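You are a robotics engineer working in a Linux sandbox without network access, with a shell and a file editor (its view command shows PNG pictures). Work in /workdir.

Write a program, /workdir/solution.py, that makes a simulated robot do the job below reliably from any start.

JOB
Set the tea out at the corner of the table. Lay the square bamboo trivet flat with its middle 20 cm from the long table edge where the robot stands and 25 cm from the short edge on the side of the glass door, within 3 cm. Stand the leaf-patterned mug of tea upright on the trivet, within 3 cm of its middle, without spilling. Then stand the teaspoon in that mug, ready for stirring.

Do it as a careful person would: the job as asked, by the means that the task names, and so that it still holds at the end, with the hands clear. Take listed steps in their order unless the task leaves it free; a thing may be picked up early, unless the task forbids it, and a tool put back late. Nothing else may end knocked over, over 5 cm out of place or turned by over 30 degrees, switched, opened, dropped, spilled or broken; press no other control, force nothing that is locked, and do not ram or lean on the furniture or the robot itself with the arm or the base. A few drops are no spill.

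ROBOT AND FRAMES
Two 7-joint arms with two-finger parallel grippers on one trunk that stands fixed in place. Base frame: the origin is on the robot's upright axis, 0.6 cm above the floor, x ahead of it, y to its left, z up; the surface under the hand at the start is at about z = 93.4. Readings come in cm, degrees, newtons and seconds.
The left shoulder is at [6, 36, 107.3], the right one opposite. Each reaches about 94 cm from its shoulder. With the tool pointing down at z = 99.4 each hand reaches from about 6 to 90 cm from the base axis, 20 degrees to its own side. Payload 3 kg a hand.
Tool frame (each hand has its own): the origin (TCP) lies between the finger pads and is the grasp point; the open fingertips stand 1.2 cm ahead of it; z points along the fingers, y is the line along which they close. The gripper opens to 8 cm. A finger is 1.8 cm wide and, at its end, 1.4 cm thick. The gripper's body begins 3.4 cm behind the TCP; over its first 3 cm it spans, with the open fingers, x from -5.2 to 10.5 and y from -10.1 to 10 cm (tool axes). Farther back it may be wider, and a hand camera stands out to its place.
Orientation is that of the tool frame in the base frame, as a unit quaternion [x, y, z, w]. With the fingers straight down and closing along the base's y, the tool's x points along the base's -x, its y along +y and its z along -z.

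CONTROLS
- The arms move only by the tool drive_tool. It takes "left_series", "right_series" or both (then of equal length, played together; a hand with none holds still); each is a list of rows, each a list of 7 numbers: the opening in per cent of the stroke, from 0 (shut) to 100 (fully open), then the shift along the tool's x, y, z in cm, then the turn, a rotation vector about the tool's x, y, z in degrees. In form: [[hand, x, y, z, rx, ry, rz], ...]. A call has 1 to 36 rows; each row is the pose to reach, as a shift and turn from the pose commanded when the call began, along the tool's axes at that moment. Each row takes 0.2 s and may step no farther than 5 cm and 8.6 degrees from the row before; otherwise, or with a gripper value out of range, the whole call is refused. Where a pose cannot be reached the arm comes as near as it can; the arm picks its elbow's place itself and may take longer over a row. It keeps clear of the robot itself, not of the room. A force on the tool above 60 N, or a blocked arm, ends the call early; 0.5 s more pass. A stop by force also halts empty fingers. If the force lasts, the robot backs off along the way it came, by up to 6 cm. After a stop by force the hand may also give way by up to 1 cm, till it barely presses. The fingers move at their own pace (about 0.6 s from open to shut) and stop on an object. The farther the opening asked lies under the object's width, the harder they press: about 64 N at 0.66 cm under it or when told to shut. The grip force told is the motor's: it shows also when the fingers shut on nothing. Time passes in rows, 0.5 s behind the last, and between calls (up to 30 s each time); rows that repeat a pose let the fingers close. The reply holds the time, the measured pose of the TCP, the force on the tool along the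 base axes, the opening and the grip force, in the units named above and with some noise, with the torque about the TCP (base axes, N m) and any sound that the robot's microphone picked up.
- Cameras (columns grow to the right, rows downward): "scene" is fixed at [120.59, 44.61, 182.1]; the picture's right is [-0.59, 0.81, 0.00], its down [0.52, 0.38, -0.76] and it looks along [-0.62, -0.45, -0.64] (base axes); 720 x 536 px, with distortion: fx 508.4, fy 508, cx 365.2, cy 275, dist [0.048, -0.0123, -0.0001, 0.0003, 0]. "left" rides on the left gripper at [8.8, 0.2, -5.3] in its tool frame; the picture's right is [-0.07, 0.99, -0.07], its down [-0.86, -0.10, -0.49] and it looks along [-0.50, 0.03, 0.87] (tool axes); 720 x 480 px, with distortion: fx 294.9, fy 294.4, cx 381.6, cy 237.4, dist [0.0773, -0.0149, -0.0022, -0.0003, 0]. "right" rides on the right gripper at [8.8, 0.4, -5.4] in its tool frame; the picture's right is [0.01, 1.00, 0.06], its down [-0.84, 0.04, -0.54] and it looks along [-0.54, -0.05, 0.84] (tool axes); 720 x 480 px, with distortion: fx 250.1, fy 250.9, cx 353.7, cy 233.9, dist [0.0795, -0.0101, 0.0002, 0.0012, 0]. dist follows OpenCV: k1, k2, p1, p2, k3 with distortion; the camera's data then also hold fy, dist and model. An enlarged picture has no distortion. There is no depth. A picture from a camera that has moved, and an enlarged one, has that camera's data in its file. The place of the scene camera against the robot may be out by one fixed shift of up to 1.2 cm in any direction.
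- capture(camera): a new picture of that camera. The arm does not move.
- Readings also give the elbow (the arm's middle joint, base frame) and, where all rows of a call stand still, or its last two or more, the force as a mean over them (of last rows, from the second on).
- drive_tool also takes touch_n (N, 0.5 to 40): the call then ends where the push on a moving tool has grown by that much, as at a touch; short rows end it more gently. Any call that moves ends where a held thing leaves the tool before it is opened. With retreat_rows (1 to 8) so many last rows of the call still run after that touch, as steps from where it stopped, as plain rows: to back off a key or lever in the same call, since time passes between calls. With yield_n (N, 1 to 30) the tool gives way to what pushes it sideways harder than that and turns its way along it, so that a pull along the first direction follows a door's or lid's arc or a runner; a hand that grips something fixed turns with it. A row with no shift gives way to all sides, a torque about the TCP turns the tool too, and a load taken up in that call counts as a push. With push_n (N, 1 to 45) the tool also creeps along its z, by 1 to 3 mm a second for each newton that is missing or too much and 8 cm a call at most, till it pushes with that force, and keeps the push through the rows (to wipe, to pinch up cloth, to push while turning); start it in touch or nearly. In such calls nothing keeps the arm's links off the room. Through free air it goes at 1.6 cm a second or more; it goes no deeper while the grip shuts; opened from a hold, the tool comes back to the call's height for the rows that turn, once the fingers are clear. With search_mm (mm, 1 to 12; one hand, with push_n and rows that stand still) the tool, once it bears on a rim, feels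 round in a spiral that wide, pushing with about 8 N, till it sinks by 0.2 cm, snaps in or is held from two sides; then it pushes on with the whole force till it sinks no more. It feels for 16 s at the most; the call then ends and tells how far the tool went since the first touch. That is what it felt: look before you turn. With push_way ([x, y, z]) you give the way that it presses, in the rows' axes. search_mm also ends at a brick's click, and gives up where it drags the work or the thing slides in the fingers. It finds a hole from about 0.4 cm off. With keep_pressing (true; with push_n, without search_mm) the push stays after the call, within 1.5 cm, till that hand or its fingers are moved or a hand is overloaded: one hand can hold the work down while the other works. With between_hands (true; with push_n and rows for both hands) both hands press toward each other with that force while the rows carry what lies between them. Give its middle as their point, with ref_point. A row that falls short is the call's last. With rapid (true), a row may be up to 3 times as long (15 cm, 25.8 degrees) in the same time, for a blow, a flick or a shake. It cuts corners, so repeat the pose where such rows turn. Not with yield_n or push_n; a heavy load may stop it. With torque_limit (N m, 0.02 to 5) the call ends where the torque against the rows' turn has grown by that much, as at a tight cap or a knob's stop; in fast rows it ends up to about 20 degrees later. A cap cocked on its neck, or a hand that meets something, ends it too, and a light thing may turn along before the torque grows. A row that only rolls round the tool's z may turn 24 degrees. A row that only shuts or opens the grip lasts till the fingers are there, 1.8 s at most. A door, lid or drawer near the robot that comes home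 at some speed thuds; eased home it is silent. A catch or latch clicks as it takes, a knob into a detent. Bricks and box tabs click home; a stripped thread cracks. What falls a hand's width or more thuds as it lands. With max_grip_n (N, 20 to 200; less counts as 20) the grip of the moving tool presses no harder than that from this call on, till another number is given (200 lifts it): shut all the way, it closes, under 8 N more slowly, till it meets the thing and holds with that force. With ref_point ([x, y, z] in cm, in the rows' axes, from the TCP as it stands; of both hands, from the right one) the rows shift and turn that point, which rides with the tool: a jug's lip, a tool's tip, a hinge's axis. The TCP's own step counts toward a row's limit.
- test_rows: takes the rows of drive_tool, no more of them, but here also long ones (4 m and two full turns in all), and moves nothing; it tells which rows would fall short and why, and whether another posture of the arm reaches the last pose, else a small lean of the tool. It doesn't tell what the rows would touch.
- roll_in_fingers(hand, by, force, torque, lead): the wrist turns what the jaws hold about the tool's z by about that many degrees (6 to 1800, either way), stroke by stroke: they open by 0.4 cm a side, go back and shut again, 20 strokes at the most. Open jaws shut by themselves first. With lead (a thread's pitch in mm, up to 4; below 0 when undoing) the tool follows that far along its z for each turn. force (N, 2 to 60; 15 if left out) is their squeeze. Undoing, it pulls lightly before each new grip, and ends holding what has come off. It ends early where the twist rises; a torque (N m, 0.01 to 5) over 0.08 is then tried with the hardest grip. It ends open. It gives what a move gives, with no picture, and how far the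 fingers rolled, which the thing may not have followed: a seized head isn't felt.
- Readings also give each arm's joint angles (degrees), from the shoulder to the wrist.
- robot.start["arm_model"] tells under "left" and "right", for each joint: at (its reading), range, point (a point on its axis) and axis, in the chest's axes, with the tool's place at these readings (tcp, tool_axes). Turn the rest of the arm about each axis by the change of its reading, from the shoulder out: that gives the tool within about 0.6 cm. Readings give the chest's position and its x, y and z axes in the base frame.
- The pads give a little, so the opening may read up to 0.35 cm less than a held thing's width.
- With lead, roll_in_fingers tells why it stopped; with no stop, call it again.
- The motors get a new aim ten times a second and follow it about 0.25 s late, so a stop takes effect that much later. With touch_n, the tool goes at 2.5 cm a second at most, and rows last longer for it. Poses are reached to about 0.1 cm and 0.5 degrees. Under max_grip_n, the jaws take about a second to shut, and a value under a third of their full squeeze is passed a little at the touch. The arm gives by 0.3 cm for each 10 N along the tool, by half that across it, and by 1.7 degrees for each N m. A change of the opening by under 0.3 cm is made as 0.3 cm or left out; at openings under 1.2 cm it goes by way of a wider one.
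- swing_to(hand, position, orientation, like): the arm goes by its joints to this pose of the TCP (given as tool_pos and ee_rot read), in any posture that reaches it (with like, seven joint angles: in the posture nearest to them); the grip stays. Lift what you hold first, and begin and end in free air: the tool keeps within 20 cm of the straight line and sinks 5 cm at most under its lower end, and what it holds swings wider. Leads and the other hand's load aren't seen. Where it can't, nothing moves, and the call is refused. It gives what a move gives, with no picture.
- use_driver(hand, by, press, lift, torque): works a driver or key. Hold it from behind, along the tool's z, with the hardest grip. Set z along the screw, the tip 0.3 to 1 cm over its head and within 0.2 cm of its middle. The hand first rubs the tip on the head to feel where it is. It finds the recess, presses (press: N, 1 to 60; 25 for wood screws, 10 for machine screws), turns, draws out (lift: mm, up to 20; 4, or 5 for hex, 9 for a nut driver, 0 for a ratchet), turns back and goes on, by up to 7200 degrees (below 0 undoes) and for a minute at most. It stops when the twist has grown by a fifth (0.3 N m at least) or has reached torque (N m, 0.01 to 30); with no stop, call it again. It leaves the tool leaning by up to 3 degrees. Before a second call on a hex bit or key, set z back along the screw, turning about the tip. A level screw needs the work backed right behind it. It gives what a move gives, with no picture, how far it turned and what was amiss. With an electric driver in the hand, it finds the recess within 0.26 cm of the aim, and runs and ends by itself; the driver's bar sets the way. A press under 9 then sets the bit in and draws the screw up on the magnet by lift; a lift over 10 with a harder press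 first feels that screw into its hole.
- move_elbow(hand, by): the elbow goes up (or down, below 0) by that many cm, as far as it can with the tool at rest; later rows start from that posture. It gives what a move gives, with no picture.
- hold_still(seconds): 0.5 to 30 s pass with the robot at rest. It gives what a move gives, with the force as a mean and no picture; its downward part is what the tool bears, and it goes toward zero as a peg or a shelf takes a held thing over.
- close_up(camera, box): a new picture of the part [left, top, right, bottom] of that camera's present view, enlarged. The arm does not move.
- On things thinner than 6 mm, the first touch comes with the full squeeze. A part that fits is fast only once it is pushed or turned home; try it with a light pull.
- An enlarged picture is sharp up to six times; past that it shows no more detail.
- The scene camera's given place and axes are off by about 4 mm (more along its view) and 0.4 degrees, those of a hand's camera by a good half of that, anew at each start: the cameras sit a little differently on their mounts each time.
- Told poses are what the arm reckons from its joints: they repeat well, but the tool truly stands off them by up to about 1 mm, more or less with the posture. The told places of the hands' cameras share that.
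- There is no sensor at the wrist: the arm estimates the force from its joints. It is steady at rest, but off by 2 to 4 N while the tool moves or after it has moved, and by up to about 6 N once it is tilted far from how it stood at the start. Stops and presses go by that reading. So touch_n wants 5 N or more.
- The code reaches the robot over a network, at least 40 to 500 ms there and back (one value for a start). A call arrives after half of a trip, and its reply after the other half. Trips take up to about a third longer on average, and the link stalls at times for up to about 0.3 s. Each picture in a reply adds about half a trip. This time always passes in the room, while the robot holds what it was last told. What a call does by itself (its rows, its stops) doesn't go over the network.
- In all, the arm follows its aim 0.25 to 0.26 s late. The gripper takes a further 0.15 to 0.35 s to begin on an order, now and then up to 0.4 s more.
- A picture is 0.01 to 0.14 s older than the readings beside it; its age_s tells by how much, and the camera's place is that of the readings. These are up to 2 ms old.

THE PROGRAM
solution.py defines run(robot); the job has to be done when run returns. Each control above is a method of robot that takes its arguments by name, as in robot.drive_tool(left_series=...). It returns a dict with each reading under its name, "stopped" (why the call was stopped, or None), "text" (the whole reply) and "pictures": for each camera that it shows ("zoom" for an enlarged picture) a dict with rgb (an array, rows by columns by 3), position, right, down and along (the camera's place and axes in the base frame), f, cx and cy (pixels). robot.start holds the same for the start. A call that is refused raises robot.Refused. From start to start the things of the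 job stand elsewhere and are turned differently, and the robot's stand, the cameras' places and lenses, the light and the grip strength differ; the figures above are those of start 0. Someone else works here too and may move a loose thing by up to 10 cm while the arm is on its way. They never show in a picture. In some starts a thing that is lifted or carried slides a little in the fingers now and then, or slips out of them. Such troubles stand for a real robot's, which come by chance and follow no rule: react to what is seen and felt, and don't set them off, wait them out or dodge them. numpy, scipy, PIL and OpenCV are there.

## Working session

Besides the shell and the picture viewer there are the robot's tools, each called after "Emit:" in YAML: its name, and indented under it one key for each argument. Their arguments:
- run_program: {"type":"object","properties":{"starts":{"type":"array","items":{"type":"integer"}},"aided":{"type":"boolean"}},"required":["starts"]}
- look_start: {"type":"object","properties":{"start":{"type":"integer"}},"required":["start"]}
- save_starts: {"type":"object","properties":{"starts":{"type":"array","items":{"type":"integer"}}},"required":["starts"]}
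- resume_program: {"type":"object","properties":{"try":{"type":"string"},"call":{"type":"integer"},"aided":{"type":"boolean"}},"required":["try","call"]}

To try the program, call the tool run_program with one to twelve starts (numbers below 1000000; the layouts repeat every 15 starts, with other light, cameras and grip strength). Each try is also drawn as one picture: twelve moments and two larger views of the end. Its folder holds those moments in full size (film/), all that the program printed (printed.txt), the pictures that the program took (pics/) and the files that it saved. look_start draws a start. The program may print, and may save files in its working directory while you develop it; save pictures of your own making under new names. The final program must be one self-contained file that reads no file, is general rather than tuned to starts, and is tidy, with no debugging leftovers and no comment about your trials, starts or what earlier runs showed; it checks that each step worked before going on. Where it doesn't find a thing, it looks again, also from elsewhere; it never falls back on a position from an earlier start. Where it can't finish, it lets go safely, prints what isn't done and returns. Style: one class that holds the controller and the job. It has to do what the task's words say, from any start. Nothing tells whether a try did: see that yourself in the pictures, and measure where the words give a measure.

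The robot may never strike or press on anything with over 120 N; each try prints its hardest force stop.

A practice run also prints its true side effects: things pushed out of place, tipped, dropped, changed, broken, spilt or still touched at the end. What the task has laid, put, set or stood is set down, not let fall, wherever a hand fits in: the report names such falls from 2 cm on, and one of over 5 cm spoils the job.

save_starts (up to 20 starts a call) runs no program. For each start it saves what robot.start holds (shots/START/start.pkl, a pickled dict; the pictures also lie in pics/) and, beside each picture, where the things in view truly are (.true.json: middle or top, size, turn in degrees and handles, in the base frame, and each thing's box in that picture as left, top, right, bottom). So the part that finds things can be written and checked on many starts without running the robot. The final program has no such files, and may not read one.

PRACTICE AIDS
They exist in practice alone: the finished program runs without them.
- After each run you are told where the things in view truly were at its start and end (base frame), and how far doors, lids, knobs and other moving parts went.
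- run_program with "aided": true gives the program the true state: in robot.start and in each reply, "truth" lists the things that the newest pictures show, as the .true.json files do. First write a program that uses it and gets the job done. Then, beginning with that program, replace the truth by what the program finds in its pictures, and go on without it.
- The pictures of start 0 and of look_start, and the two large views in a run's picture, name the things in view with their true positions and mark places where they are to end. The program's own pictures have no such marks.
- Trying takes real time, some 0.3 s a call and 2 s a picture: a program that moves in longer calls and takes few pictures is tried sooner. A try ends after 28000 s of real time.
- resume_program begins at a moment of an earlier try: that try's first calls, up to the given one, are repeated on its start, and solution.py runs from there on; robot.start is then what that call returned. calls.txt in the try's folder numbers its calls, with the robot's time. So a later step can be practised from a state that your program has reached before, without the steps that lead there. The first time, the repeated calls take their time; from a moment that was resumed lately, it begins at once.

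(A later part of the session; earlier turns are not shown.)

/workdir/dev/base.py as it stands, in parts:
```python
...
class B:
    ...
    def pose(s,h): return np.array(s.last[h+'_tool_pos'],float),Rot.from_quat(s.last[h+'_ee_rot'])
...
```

View /workdir/pics/a.png

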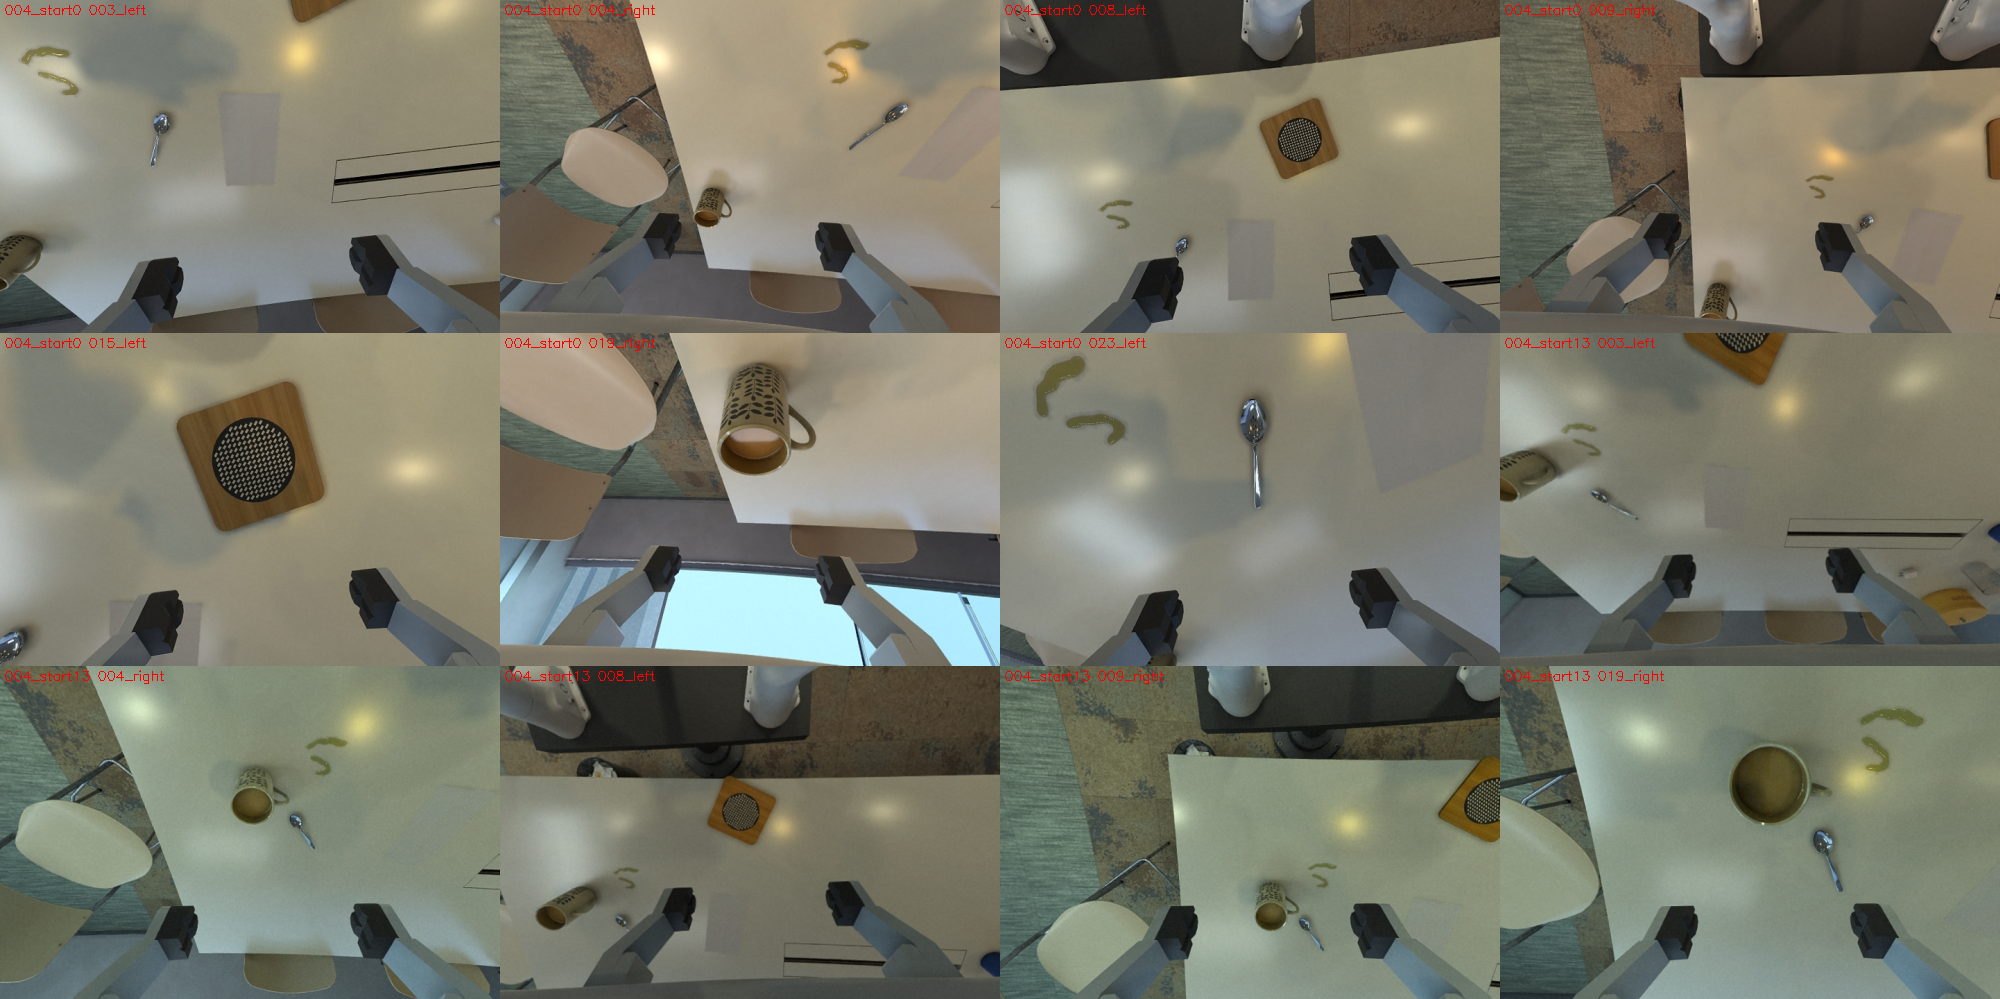

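Emit:
run_program:
  starts: [1,2,3,4,5,6,7,8,9,10,11,12]
  aided: true

```text
start 1: the program ran to its end; ended at 31 s after 20 calls; force stops 0; side effects: none; picture: runs/005_start1/film.png
truly, at the start (base frame, cm): bamboo trivet middle [54.9, 15.9, 94.9], turned 36.0 degrees; table's near right corner top [36.4, -2.1, 94.5], turned -93.0 degrees; leaf-patterned mug middle [76.3, -18.0, 99.5], turned -80.0 degrees; bamboo trivet top [54.9, 15.9, 95.2], turned 38.0 degrees; teaspoon middle [76.2, 4.3, 95.2], turned -147.0 degrees; paper napkin middle [72.7, 37.6, 94.5], its own corners [[62.3, 45.7, 94.6], [60.3, 33.4, 94.5], [83.1, 29.5, 94.5], [85.2, 41.9, 94.5]], 100% lying open
truly, at the end (base frame, cm): bamboo trivet middle [54.9, 15.9, 94.9], turned 36.0 degrees; table's near right corner top [36.4, -2.1, 94.5], turned -93.0 degrees; leaf-patterned mug middle [76.3, -18.0, 99.5], turned -80.0 degrees; bamboo trivet top [54.9, 15.9, 95.2], turned 38.0 degrees; teaspoon middle [76.2, 4.3, 95.2], turned -147.0 degrees; leaf mug top [76.6, -19.6, 95.1], turned -80.0 degrees

start 2: the program ran to its end; ended at 33 s after 20 calls; force stops 0; side effects: none; picture: runs/005_start2/film.png
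truly, at the start (base frame, cm): bamboo trivet middle [41.0, 43.5, 93.6], turned -3.0 degrees; table's near right corner top [36.2, 2.2, 93.2], turned -83.0 degrees; leaf-patterned mug middle [87.1, -16.1, 98.2], turned -81.0 degrees; bamboo trivet top [41.0, 43.5, 94.0], turned -1.0 degrees; teaspoon middle [60.2, 1.8, 93.9], turned -125.0 degrees; leaf mug top [87.4, -17.8, 93.8], turned -81.0 degrees; paper napkin middle [65.5, 47.3, 93.3], its own corners [[53.9, 53.6, 93.4], [53.9, 41.1, 93.3], [77.1, 41.1, 93.3], [77.1, 53.6, 93.3]], 100% lying open
truly, at the end (base frame, cm): bamboo trivet middle [41.0, 43.5, 93.6], turned -3.0 degrees; table's near right corner top [36.2, 2.2, 93.2], turned -83.0 degrees; leaf-patterned mug middle [87.1, -16.1, 98.2], turned -81.0 degrees; bamboo trivet top [41.0, 43.5, 94.0], turned -1.0 degrees; teaspoon middle [60.2, 1.8, 93.9], turned -125.0 degrees; leaf mug top [87.4, -17.8, 93.8], turned -81.0 degrees

start 3: the program ran to its end; ended at 34 s after 20 calls; force stops 0; side effects: none; picture: runs/005_start3/film.png
truly, at the start (base frame, cm): bamboo trivet middle [37.3, 24.9, 94.1], turned -81.0 degrees; table's near right corner top [41.5, -11.2, 93.7], turned -95.0 degrees; leaf-patterned mug middle [68.6, -22.4, 98.7], turned -96.0 degrees; bamboo trivet top [37.3, 24.9, 94.4], turned -79.0 degrees; teaspoon middle [80.6, -4.4, 94.4], turned 150.0 degrees; leaf mug top [68.4, -24.1, 94.3], turned -96.0 degrees; paper napkin middle [79.4, 27.0, 93.7], its own corners [[69.3, 35.5, 93.9], [66.7, 23.3, 93.7], [89.4, 18.5, 93.7], [92.0, 30.8, 93.7]], 100% lying open
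truly, at the end (base frame, cm): bamboo trivet middle [37.3, 24.9, 94.1], turned -81.0 degrees; table's near right corner top [41.5, -11.2, 93.7], turned -95.0 degrees; leaf-patterned mug middle [68.6, -22.4, 98.7], turned -96.0 degrees; bamboo trivet top [37.3, 24.9, 94.4], turned -79.0 degrees; teaspoon middle [80.6, -4.4, 94.4], turned 150.0 degrees

start 4: the program ran to its end; ended at 32 s after 20 calls; force stops 0; side effects: none; picture: runs/005_start4/film.png
truly, at the start (base frame, cm): bamboo trivet middle [46.0, 8.6, 94.8], turned -84.0 degrees; table's near right corner top [36.7, -3.5, 94.4], turned -90.0 degrees; leaf-patterned mug middle [78.7, -8.7, 99.4], turned -77.0 degrees; bamboo trivet top [46.0, 8.6, 95.2], turned -82.0 degrees; teaspoon middle [58.9, -7.7, 95.1], turned -24.0 degrees; leaf mug top [79.1, -10.3, 95.0], turned -77.0 degrees; paper napkin middle [70.9, 38.0, 94.5], its own corners [[60.1, 45.6, 94.6], [58.7, 33.2, 94.5], [81.7, 30.5, 94.5], [83.2, 42.9, 94.5]], 100% lying open
truly, at the end (base frame, cm): bamboo trivet middle [46.0, 8.6, 94.8], turned -84.0 degrees; table's near right corner top [36.7, -3.5, 94.4], turned -90.0 degrees; leaf-patterned mug middle [78.7, -8.7, 99.4], turned -77.0 degrees; bamboo trivet top [46.0, 8.6, 95.2], turned -82.0 degrees; teaspoon middle [58.9, -7.7, 95.1], turned -24.0 degrees

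start 5: the program ran to its end; ended at 29 s after 20 calls; force stops 0; side effects: none; picture: runs/005_start5/film.png
truly, at the start (base frame, cm): bamboo trivet middle [32.8, 25.4, 94.0], turned 125.0 degrees; table's near right corner top [33.9, -22.4, 93.6], turned -88.0 degrees; leaf-patterned mug middle [53.3, 0.7, 98.6], turned -86.0 degrees; bamboo trivet top [32.8, 25.4, 94.4], turned 127.0 degrees; teaspoon middle [34.9, -4.0, 94.3], turned -173.0 degrees; paper napkin middle [66.6, 20.3, 93.7], its own corners [[55.5, 27.5, 93.8], [54.5, 15.0, 93.7], [77.7, 13.2, 93.7], [78.7, 25.6, 93.7]], 100% lying open
truly, at the end (base frame, cm): bamboo trivet middle [32.8, 25.4, 94.0], turned 125.0 degrees; table's near right corner top [33.9, -22.4, 93.6], turned -88.0 degrees; leaf-patterned mug middle [53.3, 0.7, 98.6], turned -86.0 degrees; bamboo trivet top [32.8, 25.4, 94.4], turned 127.0 degrees; teaspoon middle [34.9, -4.0, 94.3], turned -173.0 degrees; leaf mug top [53.4, -1.0, 94.2], turned -86.0 degrees

start 6: the program ran to its end; ended at 29 s after 20 calls; force stops 0; side effects: none; picture: runs/005_start6/film.png
truly, at the start (base frame, cm): bamboo trivet middle [48.6, 45.7, 94.8], turned -91.0 degrees; table's near right corner top [35.1, 5.5, 94.4], turned -96.0 degrees; leaf-patterned mug middle [52.1, -19.9, 99.5], turned -89.0 degrees; bamboo trivet top [48.6, 45.7, 95.2], turned -89.0 degrees; teaspoon middle [64.3, 0.2, 95.2], turned 96.0 degrees; paper napkin middle [73.7, 43.0, 94.5], its own corners [[63.8, 51.7, 94.6], [61.0, 39.5, 94.5], [83.6, 34.3, 94.5], [86.4, 46.5, 94.5]], 100% lying open
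truly, at the end (base frame, cm): bamboo trivet middle [48.6, 45.7, 94.8], turned -91.0 degrees; table's near right corner top [35.1, 5.5, 94.4], turned -96.0 degrees; leaf-patterned mug middle [52.1, -19.9, 99.5], turned -89.0 degrees; bamboo trivet top [48.6, 45.7, 95.2], turned -89.0 degrees; teaspoon middle [64.3, 0.2, 95.2], turned 96.0 degrees; leaf mug top [52.2, -21.6, 95.0], turned -89.0 degrees

start 7: the program ran to its end; ended at 25 s after 20 calls; force stops 0; side effects: none; picture: runs/005_start7/film.png
truly, at the start (base frame, cm): bamboo trivet middle [32.1, 42.7, 93.6], turned 177.0 degrees; table's near right corner top [33.5, -22.9, 93.2], turned -89.0 degrees; leaf-patterned mug middle [57.4, -38.4, 98.2], turned -90.0 degrees; bamboo trivet top [32.1, 42.7, 94.0], turned 179.0 degrees; teaspoon middle [28.7, -15.1, 93.9], turned -92.0 degrees; paper napkin middle [67.4, 19.0, 93.3], its own corners [[56.5, 26.4, 93.4], [55.2, 14.0, 93.3], [78.2, 11.5, 93.3], [79.6, 23.9, 93.3]], 100% lying open
truly, at the end (base frame, cm): bamboo trivet middle [32.1, 42.7, 93.6], turned 177.0 degrees; table's near right corner top [33.5, -22.9, 93.2], turned -89.0 degrees; leaf-patterned mug middle [57.4, -38.4, 98.2], turned -90.0 degrees; bamboo trivet top [32.1, 42.7, 94.0], turned 179.0 degrees; teaspoon middle [28.7, -15.1, 93.9], turned -92.0 degrees

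start 8: the program ran to its end; ended at 34 s after 20 calls; force stops 0; side effects: none; picture: runs/005_start8/film.png
truly, at the start (base frame, cm): bamboo trivet middle [25.7, 25.4, 94.6], turned 6.0 degrees; table's near right corner top [36.9, -21.5, 94.2], turned -85.0 degrees; leaf-patterned mug middle [73.7, 0.8, 99.2], turned -103.0 degrees; bamboo trivet top [25.7, 25.4, 94.9], turned 8.0 degrees; teaspoon middle [26.9, 6.8, 94.9], turned -57.0 degrees; leaf mug top [73.3, -0.8, 94.8], turned -103.0 degrees; paper napkin middle [67.8, 22.6, 94.3], its own corners [[56.5, 29.3, 94.4], [56.0, 16.8, 94.3], [79.2, 15.9, 94.2], [79.6, 28.4, 94.2]], 100% lying open
truly, at the end (base frame, cm): bamboo trivet middle [25.7, 25.4, 94.6], turned 6.0 degrees; table's near right corner top [36.9, -21.5, 94.2], turned -85.0 degrees; leaf-patterned mug middle [73.7, 0.8, 99.2], turned -103.0 degrees; bamboo trivet top [25.7, 25.4, 94.9], turned 8.0 degrees; teaspoon middle [26.9, 6.8, 94.9], turned -57.0 degrees; leaf mug top [73.3, -0.8, 94.8], turned -103.0 degrees

start 9: the program ran to its end; ended at 30 s after 20 calls; force stops 0; side effects: none; picture: runs/005_start9/film.png
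truly, at the start (base frame, cm): bamboo trivet middle [39.8, 32.7, 94.5], turned 42.0 degrees; table's near right corner top [36.8, -23.7, 94.1], turned -94.0 degrees; leaf-patterned mug middle [87.8, -34.9, 99.1], turned -103.0 degrees; bamboo trivet top [39.8, 32.7, 94.8], turned 44.0 degrees; teaspoon middle [38.2, 3.6, 94.8], turned -78.0 degrees; leaf mug top [87.4, -36.5, 94.7], turned -103.0 degrees; paper napkin middle [74.1, 15.1, 94.1], its own corners [[63.9, 23.4, 94.2], [61.5, 11.2, 94.1], [84.3, 6.7, 94.1], [86.7, 19.0, 94.1]], 100% lying open
truly, at the end (base frame, cm): bamboo trivet middle [39.8, 32.7, 94.5], turned 42.0 degrees; table's near right corner top [36.8, -23.7, 94.1], turned -94.0 degrees; leaf-patterned mug middle [87.8, -34.9, 99.1], turned -103.0 degrees; bamboo trivet top [39.8, 32.7, 94.8], turned 44.0 degrees; teaspoon middle [38.2, 3.6, 94.8], turned -78.0 degrees; leaf mug top [87.4, -36.5, 94.7], turned -103.0 degrees

start 10: the program ran to its end; ended at 31 s after 20 calls; force stops 0; side effects: none; picture: runs/005_start10/film.png
truly, at the start (base frame, cm): bamboo trivet middle [36.1, 44.5, 93.8], turned -93.0 degrees; table's near right corner top [36.8, -21.8, 93.4], turned -94.0 degrees; leaf-patterned mug middle [78.5, -44.5, 98.4], turned -84.0 degrees; bamboo trivet top [36.1, 44.5, 94.1], turned -91.0 degrees; teaspoon middle [28.3, -16.9, 94.1], turned -80.0 degrees; leaf mug top [78.7, -46.2, 94.0], turned -84.0 degrees; paper napkin middle [74.0, 17.0, 93.4], its own corners [[63.8, 25.4, 93.6], [61.4, 13.1, 93.4], [84.2, 8.7, 93.4], [86.6, 20.9, 93.4]], 100% lying open
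truly, at the end (base frame, cm): bamboo trivet middle [36.1, 44.5, 93.8], turned -93.0 degrees; table's near right corner top [36.8, -21.8, 93.4], turned -94.0 degrees; leaf-patterned mug middle [78.5, -44.5, 98.4], turned -84.0 degrees; bamboo trivet top [36.1, 44.5, 94.1], turned -91.0 degrees; teaspoon middle [28.3, -16.9, 94.1], turned -80.0 degrees; leaf mug top [78.7, -46.2, 94.0], turned -84.0 degrees

start 11: the program ran to its end; ended at 30 s after 20 calls; force stops 0; side effects: none; picture: runs/005_start11/film.png
truly, at the start (base frame, cm): bamboo trivet middle [33.1, 13.5, 94.1], turned -85.0 degrees; table's near right corner top [40.1, -20.2, 93.7], turned -84.0 degrees; leaf-patterned mug middle [58.5, -17.4, 98.7], turned -102.0 degrees; bamboo trivet top [33.1, 13.5, 94.4], turned -83.0 degrees; teaspoon middle [63.9, -3.5, 94.4], turned -145.0 degrees; leaf mug top [58.1, -19.0, 94.3], turned -102.0 degrees; paper napkin middle [70.3, 24.3, 93.8], its own corners [[58.9, 30.8, 93.9], [58.6, 18.3, 93.8], [81.8, 17.8, 93.7], [82.1, 30.3, 93.7]], 100% lying open
truly, at the end (base frame, cm): bamboo trivet middle [33.1, 13.5, 94.1], turned -85.0 degrees; table's near right corner top [40.1, -20.2, 93.7], turned -84.0 degrees; leaf-patterned mug middle [58.5, -17.4, 98.7], turned -102.0 degrees; bamboo trivet top [33.1, 13.5, 94.4], turned -83.0 degrees; teaspoon middle [63.9, -3.5, 94.4], turned -145.0 degrees; leaf mug top [58.1, -19.0, 94.3], turned -102.0 degrees

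start 12: the program ran to its end; ended at 32 s after 20 calls; force stops 0; side effects: none; picture: runs/005_start12/film.png
truly, at the start (base frame, cm): bamboo trivet middle [53.2, 46.8, 93.9], turned 164.0 degrees; table's near right corner top [34.9, -15.5, 93.5], turned -85.0 degrees; leaf-patterned mug middle [80.6, 6.0, 98.5], turned -104.0 degrees; bamboo trivet top [53.2, 46.8, 94.2], turned 166.0 degrees; teaspoon middle [60.9, -4.1, 94.2], turned 119.0 degrees; leaf mug top [80.2, 4.4, 94.1], turned -104.0 degrees; paper napkin middle [66.1, 28.4, 93.5], its own corners [[54.7, 35.1, 93.6], [54.2, 22.7, 93.5], [77.4, 21.7, 93.5], [77.9, 34.2, 93.5]], 100% lying open
truly, at the end (base frame, cm): bamboo trivet middle [53.2, 46.8, 93.9], turned 164.0 degrees; table's near right corner top [34.9, -15.5, 93.5], turned -85.0 degrees; leaf-patterned mug middle [80.6, 6.0, 98.5], turned -104.0 degrees; bamboo trivet top [53.2, 46.8, 94.2], turned 166.0 degrees; teaspoon middle [60.9, -4.1, 94.2], turned 119.0 degrees; leaf mug top [80.2, 4.4, 94.1], turned -104.0 degrees
truly, parts that move: near cable flap turns from 0 (shut) to 100 (open) degrees: -0 at the start, -0 to -0 on the way, -0 at the end; far cable flap turns from 0 (shut) to 100 (open) degrees: -0 at the start, -0 to -0 on the way, -0 at the end
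```

Emit:
run_program:
  starts: [14,15,16,17,18,19,20,21,22,23,24,25]
  aided: true

```text
start 14: the program ran to its end; ended at 30 s after 20 calls; force stops 0; side effects: none; picture: runs/006_start14/film.png
truly, at the start (base frame, cm): bamboo trivet middle [52.8, 39.5, 94.3], turned 115.0 degrees; table's near right corner top [36.4, -20.7, 93.9], turned -96.0 degrees; leaf-patterned mug middle [71.3, -37.7, 98.9], turned -81.0 degrees; bamboo trivet top [52.8, 39.5, 94.7], turned 117.0 degrees; teaspoon middle [60.6, -8.9, 94.6], turned -4.0 degrees; paper napkin middle [75.1, 16.7, 94.0], its own corners [[65.2, 25.4, 94.1], [62.4, 13.3, 94.0], [85.0, 8.0, 94.0], [87.8, 20.2, 94.0]], 100% lying open
truly, at the end (base frame, cm): bamboo trivet middle [52.8, 39.5, 94.3], turned 115.0 degrees; table's near right corner top [36.4, -20.7, 93.9], turned -96.0 degrees; leaf-patterned mug middle [71.3, -37.7, 98.9], turned -81.0 degrees; bamboo trivet top [52.8, 39.5, 94.7], turned 117.0 degrees; teaspoon middle [60.6, -8.9, 94.6], turned -4.0 degrees

start 15: the program ran to its end; ended at 28 s after 20 calls; force stops 0; side effects: none; picture: runs/006_start15/film.png
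truly, at the start (base frame, cm): bamboo trivet middle [37.4, 38.7, 93.8], turned -72.0 degrees; table's near right corner top [35.4, -18.7, 93.4], turned -89.0 degrees; leaf-patterned mug middle [92.3, -36.8, 98.4], turned -95.0 degrees; bamboo trivet top [37.4, 38.7, 94.1], turned -70.0 degrees; teaspoon middle [65.8, 3.9, 94.1], turned 149.0 degrees; leaf mug top [92.2, -38.4, 94.0], turned -95.0 degrees; paper napkin middle [69.0, 23.4, 93.5], its own corners [[58.0, 30.8, 93.6], [56.8, 18.3, 93.5], [79.9, 16.0, 93.4], [81.1, 28.4, 93.4]], 100% lying open
truly, at the end (base frame, cm): bamboo trivet middle [37.4, 38.7, 93.8], turned -72.0 degrees; table's near right corner top [35.4, -18.7, 93.4], turned -89.0 degrees; leaf-patterned mug middle [92.3, -36.8, 98.4], turned -95.0 degrees; bamboo trivet top [37.4, 38.7, 94.1], turned -70.0 degrees; teaspoon middle [65.8, 3.9, 94.1], turned 149.0 degrees; leaf mug top [92.2, -38.4, 94.0], turned -95.0 degrees

start 16: the program ran to its end; ended at 34 s after 20 calls; force stops 0; side effects: none; picture: runs/006_start16/film.png
truly, at the start (base frame, cm): bamboo trivet middle [54.9, 15.9, 94.9], turned 36.0 degrees; table's near right corner top [36.4, -2.1, 94.5], turned -93.0 degrees; leaf-patterned mug middle [76.3, -18.0, 99.5], turned -80.0 degrees; bamboo trivet top [54.9, 15.9, 95.2], turned 38.0 degrees; teaspoon middle [76.2, 4.3, 95.2], turned -147.0 degrees; leaf mug top [76.6, -19.6, 95.1], turned -80.0 degrees; paper napkin middle [72.7, 37.6, 94.5], its own corners [[62.3, 45.7, 94.6], [60.3, 33.4, 94.5], [83.1, 29.5, 94.5], [85.2, 41.9, 94.5]], 100% lying open
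truly, at the end (base frame, cm): bamboo trivet middle [54.9, 15.9, 94.9], turned 36.0 degrees; table's near right corner top [36.4, -2.1, 94.5], turned -93.0 degrees; leaf-patterned mug middle [76.3, -18.0, 99.5], turned -80.0 degrees; bamboo trivet top [54.9, 15.9, 95.2], turned 38.0 degrees; teaspoon middle [76.2, 4.3, 95.2], turned -147.0 degrees; leaf mug top [76.6, -19.6, 95.1], turned -80.0 degrees

start 17: the program ran to its end; ended at 29 s after 20 calls; force stops 0; side effects: none; picture: runs/006_start17/film.png
truly, at the start (base frame, cm): bamboo trivet middle [41.0, 43.5, 93.6], turned -3.0 degrees; table's near right corner top [36.2, 2.2, 93.2], turned -83.0 degrees; leaf-patterned mug middle [87.1, -16.1, 98.2], turned -81.0 degrees; bamboo trivet top [41.0, 43.5, 94.0], turned -1.0 degrees; teaspoon middle [60.2, 1.8, 93.9], turned -125.0 degrees; leaf mug top [87.4, -17.8, 93.8], turned -81.0 degrees; paper napkin middle [65.5, 47.3, 93.3], its own corners [[53.9, 53.6, 93.4], [53.9, 41.1, 93.3], [77.1, 41.1, 93.3], [77.1, 53.6, 93.3]], 100% lying open
truly, at the end (base frame, cm): bamboo trivet middle [41.0, 43.5, 93.6], turned -3.0 degrees; table's near right corner top [36.2, 2.2, 93.2], turned -83.0 degrees; leaf-patterned mug middle [87.1, -16.1, 98.2], turned -81.0 degrees; bamboo trivet top [41.0, 43.5, 94.0], turned -1.0 degrees; teaspoon middle [60.2, 1.8, 93.9], turned -125.0 degrees; leaf mug top [87.4, -17.8, 93.8], turned -81.0 degrees

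start 18: the program ran to its end; ended at 31 s after 20 calls; force stops 0; side effects: none; picture: runs/006_start18/film.png
truly, at the start (base frame, cm): bamboo trivet middle [37.3, 24.9, 94.1], turned -81.0 degrees; table's near right corner top [41.5, -11.2, 93.7], turned -95.0 degrees; leaf-patterned mug middle [68.6, -22.4, 98.7], turned -96.0 degrees; bamboo trivet top [37.3, 24.9, 94.4], turned -79.0 degrees; teaspoon middle [80.6, -4.4, 94.4], turned 150.0 degrees; paper napkin middle [79.4, 27.0, 93.7], its own corners [[69.3, 35.5, 93.9], [66.7, 23.3, 93.7], [89.4, 18.5, 93.7], [92.0, 30.8, 93.7]], 100% lying open
truly, at the end (base frame, cm): bamboo trivet middle [37.3, 24.9, 94.1], turned -81.0 degrees; table's near right corner top [41.5, -11.2, 93.7], turned -95.0 degrees; leaf-patterned mug middle [68.6, -22.4, 98.7], turned -96.0 degrees; bamboo trivet top [37.3, 24.9, 94.4], turned -79.0 degrees; teaspoon middle [80.6, -4.4, 94.4], turned 150.0 degrees

start 19: the program ran to its end; ended at 32 s after 20 calls; force stops 0; side effects: none; picture: runs/006_start19/film.png
truly, at the start (base frame, cm): bamboo trivet middle [46.0, 8.6, 94.8], turned -84.0 degrees; table's near right corner top [36.7, -3.5, 94.4], turned -90.0 degrees; leaf-patterned mug middle [78.7, -8.7, 99.4], turned -77.0 degrees; bamboo trivet top [46.0, 8.6, 95.2], turned -82.0 degrees; teaspoon middle [58.9, -7.7, 95.1], turned -24.0 degrees; leaf mug top [79.1, -10.3, 95.0], turned -77.0 degrees; paper napkin middle [70.9, 38.1, 94.5], its own corners [[60.1, 45.6, 94.6], [58.7, 33.2, 94.5], [81.7, 30.5, 94.5], [83.2, 42.9, 94.5]], 100% lying open
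truly, at the end (base frame, cm): bamboo trivet middle [46.0, 8.6, 94.8], turned -84.0 degrees; table's near right corner top [36.7, -3.5, 94.4], turned -90.0 degrees; leaf-patterned mug middle [78.7, -8.7, 99.4], turned -77.0 degrees; bamboo trivet top [46.0, 8.6, 95.2], turned -82.0 degrees; teaspoon middle [58.9, -7.7, 95.1], turned -24.0 degrees; leaf mug top [79.1, -10.3, 95.0], turned -77.0 degrees

start 20: the program ran to its end; ended at 35 s after 20 calls; force stops 0; side effects: none; picture: runs/006_start20/film.png
truly, at the start (base frame, cm): bamboo trivet middle [32.8, 25.4, 94.0], turned 125.0 degrees; table's near right corner top [33.9, -22.4, 93.6], turned -88.0 degrees; leaf-patterned mug middle [53.3, 0.7, 98.6], turned -86.0 degrees; bamboo trivet top [32.8, 25.4, 94.4], turned 127.0 degrees; teaspoon middle [34.9, -4.0, 94.3], turned -173.0 degrees; paper napkin middle [66.6, 20.3, 93.7], its own corners [[55.5, 27.5, 93.8], [54.5, 15.0, 93.7], [77.7, 13.2, 93.7], [78.7, 25.6, 93.7]], 100% lying open
truly, at the end (base frame, cm): bamboo trivet middle [32.8, 25.4, 94.0], turned 125.0 degrees; table's near right corner top [33.9, -22.4, 93.6], turned -88.0 degrees; leaf-patterned mug middle [53.3, 0.7, 98.6], turned -86.0 degrees; bamboo trivet top [32.8, 25.4, 94.4], turned 127.0 degrees; teaspoon middle [34.9, -4.0, 94.3], turned -173.0 degrees; leaf mug top [53.4, -1.0, 94.2], turned -86.0 degrees

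start 21: the program ran to its end; ended at 27 s after 20 calls; force stops 0; side effects: none; picture: runs/006_start21/film.png
truly, at the start (base frame, cm): bamboo trivet middle [48.6, 45.7, 94.8], turned -91.0 degrees; table's near right corner top [35.1, 5.5, 94.4], turned -96.0 degrees; leaf-patterned mug middle [52.1, -19.9, 99.5], turned -89.0 degrees; bamboo trivet top [48.6, 45.7, 95.2], turned -89.0 degrees; teaspoon middle [64.3, 0.2, 95.2], turned 96.0 degrees; paper napkin middle [73.7, 43.0, 94.5], its own corners [[63.8, 51.7, 94.6], [61.0, 39.5, 94.5], [83.6, 34.3, 94.5], [86.4, 46.5, 94.5]], 100% lying open
truly, at the end (base frame, cm): bamboo trivet middle [48.6, 45.7, 94.8], turned -91.0 degrees; table's near right corner top [35.1, 5.5, 94.4], turned -96.0 degrees; leaf-patterned mug middle [52.1, -19.9, 99.5], turned -89.0 degrees; bamboo trivet top [48.6, 45.7, 95.2], turned -89.0 degrees; teaspoon middle [64.3, 0.2, 95.2], turned 96.0 degrees; leaf mug top [52.2, -21.6, 95.0], turned -89.0 degrees

start 22: the program ran to its end; ended at 25 s after 20 calls; force stops 0; side effects: none; picture: runs/006_start22/film.png
truly, at the start (base frame, cm): bamboo trivet middle [32.1, 42.7, 93.6], turned 177.0 degrees; table's near right corner top [33.5, -22.9, 93.2], turned -89.0 degrees; leaf-patterned mug middle [57.4, -38.4, 98.2], turned -90.0 degrees; bamboo trivet top [32.1, 42.7, 94.0], turned 179.0 degrees; teaspoon middle [28.7, -15.1, 93.9], turned -92.0 degrees; paper napkin middle [67.4, 19.0, 93.3], its own corners [[56.5, 26.4, 93.4], [55.2, 14.0, 93.3], [78.2, 11.5, 93.3], [79.6, 23.9, 93.3]], 100% lying open
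truly, at the end (base frame, cm): bamboo trivet middle [32.1, 42.7, 93.6], turned 177.0 degrees; table's near right corner top [33.5, -22.9, 93.2], turned -89.0 degrees; leaf-patterned mug middle [57.4, -38.4, 98.2], turned -90.0 degrees; bamboo trivet top [32.1, 42.7, 94.0], turned 179.0 degrees; teaspoon middle [28.7, -15.1, 93.9], turned -92.0 degrees

start 23: the program ran to its end; ended at 31 s after 20 calls; force stops 0; side effects: none; picture: runs/006_start23/film.png
truly, at the start (base frame, cm): bamboo trivet middle [25.7, 25.4, 94.6], turned 6.0 degrees; table's near right corner top [36.9, -21.5, 94.2], turned -85.0 degrees; leaf-patterned mug middle [73.7, 0.8, 99.2], turned -103.0 degrees; bamboo trivet top [25.7, 25.4, 94.9], turned 8.0 degrees; teaspoon middle [26.9, 6.8, 94.9], turned -57.0 degrees; leaf mug top [73.3, -0.8, 94.8], turned -103.0 degrees; paper napkin middle [67.8, 22.6, 94.3], its own corners [[56.5, 29.3, 94.4], [56.0, 16.8, 94.3], [79.2, 15.9, 94.2], [79.6, 28.4, 94.2]], 100% lying open
truly, at the end (base frame, cm): bamboo trivet middle [25.7, 25.4, 94.6], turned 6.0 degrees; table's near right corner top [36.9, -21.5, 94.2], turned -85.0 degrees; leaf-patterned mug middle [73.7, 0.8, 99.2], turned -103.0 degrees; bamboo trivet top [25.7, 25.4, 94.9], turned 8.0 degrees; teaspoon middle [26.9, 6.8, 94.9], turned -57.0 degrees; leaf mug top [73.3, -0.8, 94.8], turned -103.0 degrees

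start 24: the program ran to its end; ended at 32 s after 20 calls; force stops 0; side effects: none; picture: runs/006_start24/film.png
truly, at the start (base frame, cm): bamboo trivet middle [39.8, 32.7, 94.5], turned 42.0 degrees; table's near right corner top [36.8, -23.7, 94.1], turned -94.0 degrees; leaf-patterned mug middle [87.7, -34.9, 99.1], turned -103.0 degrees; bamboo trivet top [39.8, 32.7, 94.8], turned 44.0 degrees; teaspoon middle [38.2, 3.5, 94.8], turned -78.0 degrees; leaf mug top [87.4, -36.6, 94.7], turned -103.0 degrees; paper napkin middle [74.1, 15.1, 94.1], its own corners [[63.9, 23.4, 94.2], [61.5, 11.2, 94.1], [84.3, 6.7, 94.1], [86.7, 19.0, 94.1]], 100% lying open
truly, at the end (base frame, cm): bamboo trivet middle [39.8, 32.7, 94.5], turned 42.0 degrees; table's near right corner top [36.8, -23.7, 94.1], turned -94.0 degrees; leaf-patterned mug middle [87.7, -34.9, 99.1], turned -103.0 degrees; bamboo trivet top [39.8, 32.7, 94.8], turned 44.0 degrees; teaspoon middle [38.2, 3.5, 94.8], turned -78.0 degrees; leaf mug top [87.4, -36.6, 94.7], turned -103.0 degrees

start 25: the program ran to its end; ended at 25 s after 20 calls; force stops 0; side effects: none; picture: runs/006_start25/film.png
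truly, at the start (base frame, cm): bamboo trivet middle [36.1, 44.5, 93.8], turned -93.0 degrees; table's near right corner top [36.7, -21.8, 93.4], turned -94.0 degrees; leaf-patterned mug middle [78.5, -44.6, 98.4], turned -84.0 degrees; bamboo trivet top [36.1, 44.5, 94.1], turned -91.0 degrees; teaspoon middle [28.3, -16.9, 94.1], turned -80.0 degrees; leaf mug top [78.7, -46.2, 94.0], turned -84.0 degrees; paper napkin middle [74.0, 17.0, 93.4], its own corners [[63.8, 25.3, 93.6], [61.4, 13.1, 93.4], [84.2, 8.7, 93.4], [86.6, 20.9, 93.4]], 100% lying open
truly, at the end (base frame, cm): bamboo trivet middle [36.1, 44.5, 93.8], turned -93.0 degrees; table's near right corner top [36.7, -21.8, 93.4], turned -94.0 degrees; leaf-patterned mug middle [78.5, -44.6, 98.4], turned -84.0 degrees; bamboo trivet top [36.1, 44.5, 94.1], turned -91.0 degrees; teaspoon middle [28.3, -16.9, 94.1], turned -80.0 degrees; leaf mug top [78.7, -46.2, 94.0], turned -84.0 degrees
```

```bash
cd /workdir; mkdir -p data src; for d in runs/00[456]_start*; do s=${d##*start}; cp $d/data.pkl data/$s.pkl; done
cat > src/a_geom.py <<'E'
"""Set the tea out: trivet to the table's corner, mug on the trivet, spoon in the mug.

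Lengths are in cm and angles in degrees, in the robot's base frame. A pose of a tool is
[x, y, z, heading, pitch, roll]: the heading is the bearing of the tool's x axis (the camera's
side), and a positive pitch swings the fingers from straight down toward that heading.
"""
import cv2
import numpy as np
from scipy import ndimage, optimize, sparse
from scipy.sparse.csgraph import dijkstra
from scipy.spatial import cKDTree
from scipy.spatial.transform import Rotation

HANDS = ("left", "right")
FROM_LONG_EDGE, FROM_SHORT_EDGE = 20.0, 25.0
ROUGH_TABLE_HEIGHT = 93.4

# Shapes of the things. The spoon's outline is (place along it, half width), handle first.
TRIVET_SIDE, TRIVET_RADIUS, TRIVET_INLAY, TRIVET_HEIGHT = 15.8, 10.7, 5.0, 0.8
MUG_RADIUS, MUG_WALL, MUG_HEIGHT, MUG_FLOOR, MUG_HANDLE = 4.0, 0.35, 10.0, 0.6, 7.5
SPOON_OUTLINE = np.array([(-7.0, 0.15), (-6.6, 0.45), (-5.0, 0.5), (-2.0, 0.33), (1.0, 0.2),
                          (2.0, 0.25), (2.5, 0.8), (3.2, 1.3), (4.2, 1.45), (5.4, 1.25),
                          (6.4, 0.8), (7.0, 0.2)])
SPOON_HALF, SPOON_HEIGHT = 7.0, 1.4

# The gripper in its tool frame, as boxes of (x, y, z) ranges: palm, sensor, camera, wrist.
STROKE, FINGERTIP = 8.0, 1.2
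GRIPPER_BOXES = np.array([[(-2.2, 3.3), (-10.2, 10.2), (-10.0, -3.4)],
                          [(-5.2, -2.0), (-2.0, 2.0), (-10.0, -3.4)],
                          [(6.5, 11.3), (-2.0, 2.0), (-9.0, -3.2)],
                          [(-7.5, 7.5), (-7.5, 7.5), (-32.0, -9.0)]])


def direction(angle):
    """Level unit vector of a bearing."""
    return np.stack([np.cos(np.radians(angle)), np.sin(np.radians(angle))], -1)


def bearing(vector):
    return np.degrees(np.arctan2(vector[1], vector[0]))


def wrap(angle, about=0.0):
    return (angle - about + 180) % 360 - 180 + about


def distance(a, b):
    """Level distance between points."""
    return np.linalg.norm(np.asarray(a)[..., :2] - np.asarray(b)[..., :2], axis=-1)


def turned(points, angle):
    """Level points turned about the origin."""
    return np.asarray(points) @ np.array([direction(angle), direction(angle + 90)])


def at_height(points, z):
    """Level points raised to a height."""
    points = np.asarray(points, float)[..., :2]
    return np.concatenate([points, np.broadcast_to(z, points.shape[:-1])[..., None]], -1)


def circle(radius, count=48):
    return radius * direction(np.arange(count) * 360 / count)


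def attitude(pose):
    return Rotation.from_euler("ZYX", [pose[3], -pose[4], 180 + pose[5]], degrees=True)


def level_grid(middle, half, cell):
    """Points of a level grid; x grows with the rows and y with the columns."""
    steps = np.arange(-round(half / cell), round(half / cell) + 1) * cell
    return np.stack(np.meshgrid(middle[0] + steps, middle[1] + steps, indexing="ij"), -1)


def project(picture, points):
    """Pixels of points; those behind or far beside the camera land outside the picture."""
    axes = np.array([picture["right"], picture["down"], picture["along"]])
    local = (points - picture["position"]) @ axes.T
    x, y = (local[..., i] / np.maximum(local[..., 2], 1e-2) for i in (0, 1))
    k1, k2, p1, p2, k3 = picture.get("dist", np.zeros(5))
    r2 = np.minimum(x * x + y * y, 4.0)
    gain = 1 + r2 * (k1 + r2 * (k2 + r2 * k3))
    near = r2 < 4.0
    u = x * gain + near * (2 * p1 * x * y + p2 * (r2 + 2 * x * x))
    v = y * gain + near * (2 * p2 * x * y + p1 * (r2 + 2 * y * y))
    pixels = np.stack([picture["cx"] + picture["f"] * u,
                       picture["cy"] + picture.get("fy", picture["f"]) * v], -1)
    return np.clip(pixels, -9999, 9999).astype(np.float32)


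def covered(picture, solids):
    """The picture with the pixels of some convex solids marked as not to be used."""
    usable = picture["usable"].copy()
    for corners in solids:
        if ((corners - picture["position"]) @ picture["along"]).max() > 0:
            cv2.fillConvexPoly(usable, cv2.convexHull(project(picture, corners).astype(np.int32)), 0)
    return {**picture, "usable": usable}


def sample(picture, points):
    """Log colours of the picture at a 2-D array of points, and where these can be used."""
    pixels = project(picture, points)
    colours = cv2.remap(picture["log"], pixels, None, cv2.INTER_LINEAR, borderMode=cv2.BORDER_REPLICATE)
    return colours, cv2.remap(picture["usable"], pixels, None, cv2.INTER_NEAREST) > 0


def prepared(picture, pose=None, gap=STROKE):
    """The picture with log colours added and, for a hand's camera, its gripper covered."""
    rgb = np.asarray(picture["rgb"], np.float32)
    picture = {**picture, "log": np.log(rgb + 10), "usable": np.ones(rgb.shape[:2], np.uint8)}
    if pose is None:
        return picture
    boxes = [[(-2.2, 2.2), (-10.2, 10.2), (-6.0, -3.2)]]
    for side in (-1, 1):
        boxes.append([(-1.25, 1.25), side * (gap / 2 + np.array([-0.3, 1.8])), (-1.1, 1.45)])
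        boxes.append([(-1.35, 1.35), side * (gap / 2 + np.array([-0.2, 3.0])), (-4.0, -0.7)])
    corners = [np.stack(np.meshgrid(*box), -1).reshape(-1, 3) for box in boxes]
    return covered(picture, [attitude(pose).apply(box) + pose[:3] for box in corners])


def warmth(colours):
    """How far log colours lean toward orange."""
    return colours[..., 0] - colours[..., 2]


E
cat > dev/ds.py <<'E'
import pickle,glob,os,cv2,numpy as np,time,sys
for f in sorted(glob.glob('/workdir/src/[ab]_*.py')): exec(compile(open(f).read(),f,'exec'))
STARTS=sorted(int(os.path.basename(f)[:-4]) for f in glob.glob('/workdir/data/*.pkl'))
def truthof(T):
    m=T['leaf-patterned mug']; co=T["table's near right corner top"]; a=co['yaw']+90
    return dict(z=co['top'][2],mug=np.array(m['centre'][:2])+1.72*direction(m['yaw']),handle=m['yaw']+180,trivet=np.array(T['bamboo trivet']['centre'][:2]),tyaw=T['bamboo trivet']['yaw'],
      spoon=np.array(T['teaspoon']['centre'][:2]),syaw=T['teaspoon']['yaw'],goal=np.array(co['top'][:2])+6*direction(a)-5*direction(a+90),a=a,napkin=np.array(T['paper napkin']['corners']) if 'paper napkin' in T else None)
def load(s):
    out,T=pickle.load(open(f'/workdir/data/{s}.pkl','rb')); V={}
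    for tag,cam,p in out:
        p['rgb']=cv2.imdecode(p['rgb'],1)
        V[tag if tag in('mug','spoon','trivet') else tag+'_'+cam]=prepared(p,p.get('tool'),p.get('gap',8))
    return V,truthof(T)
def show(c,ok=None):
    im=np.clip(np.exp(c)-10,0,255).astype(np.uint8)[...,::-1].copy()
    if ok is not None: im[~ok]=(im[~ok]*.5+[60,0,60]).astype(np.uint8)
    return im
def tile(ims,cols,name='a'):
    ims=list(ims)
    while len(ims)%cols: ims.append(ims[0]*0)
    cv2.imwrite(f'/workdir/pics/{name}.png',np.vstack([np.hstack(ims[i:i+cols]) for i in range(0,len(ims),cols)]))
E
cat > dev/v1.py <<'E'
from ds import *
A=[];B=[]
for s in STARTS[:24]:
    V,t=load(s)
    A.append(show(*sample(V['mug'],at_height(level_grid(t['mug'],6,.06),t['z']+10))))
    g=level_grid((0,0),8.5,.05)[:,120:220]
    im=show(*sample(V['spoon'],at_height(turned(g,t['syaw'])+t['spoon'],t['z']+.8)))
    if s%2:
      for a,w in SPOON_OUTLINE:
        for sg in(-1,1): cv2.circle(im,(int(50+sg*w*20),int(170+a*20)),1,(0,0,255),-1)
    B.append(im)
a=np.vstack([np.hstack(A[i:i+8]) for i in (0,8,16)])[:,:1600]
cv2.imwrite('/workdir/pics/a.png',np.vstack([a,np.hstack(B[:16])]))
E
cd dev; python3 v1.py
```

```text
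(no output)
```

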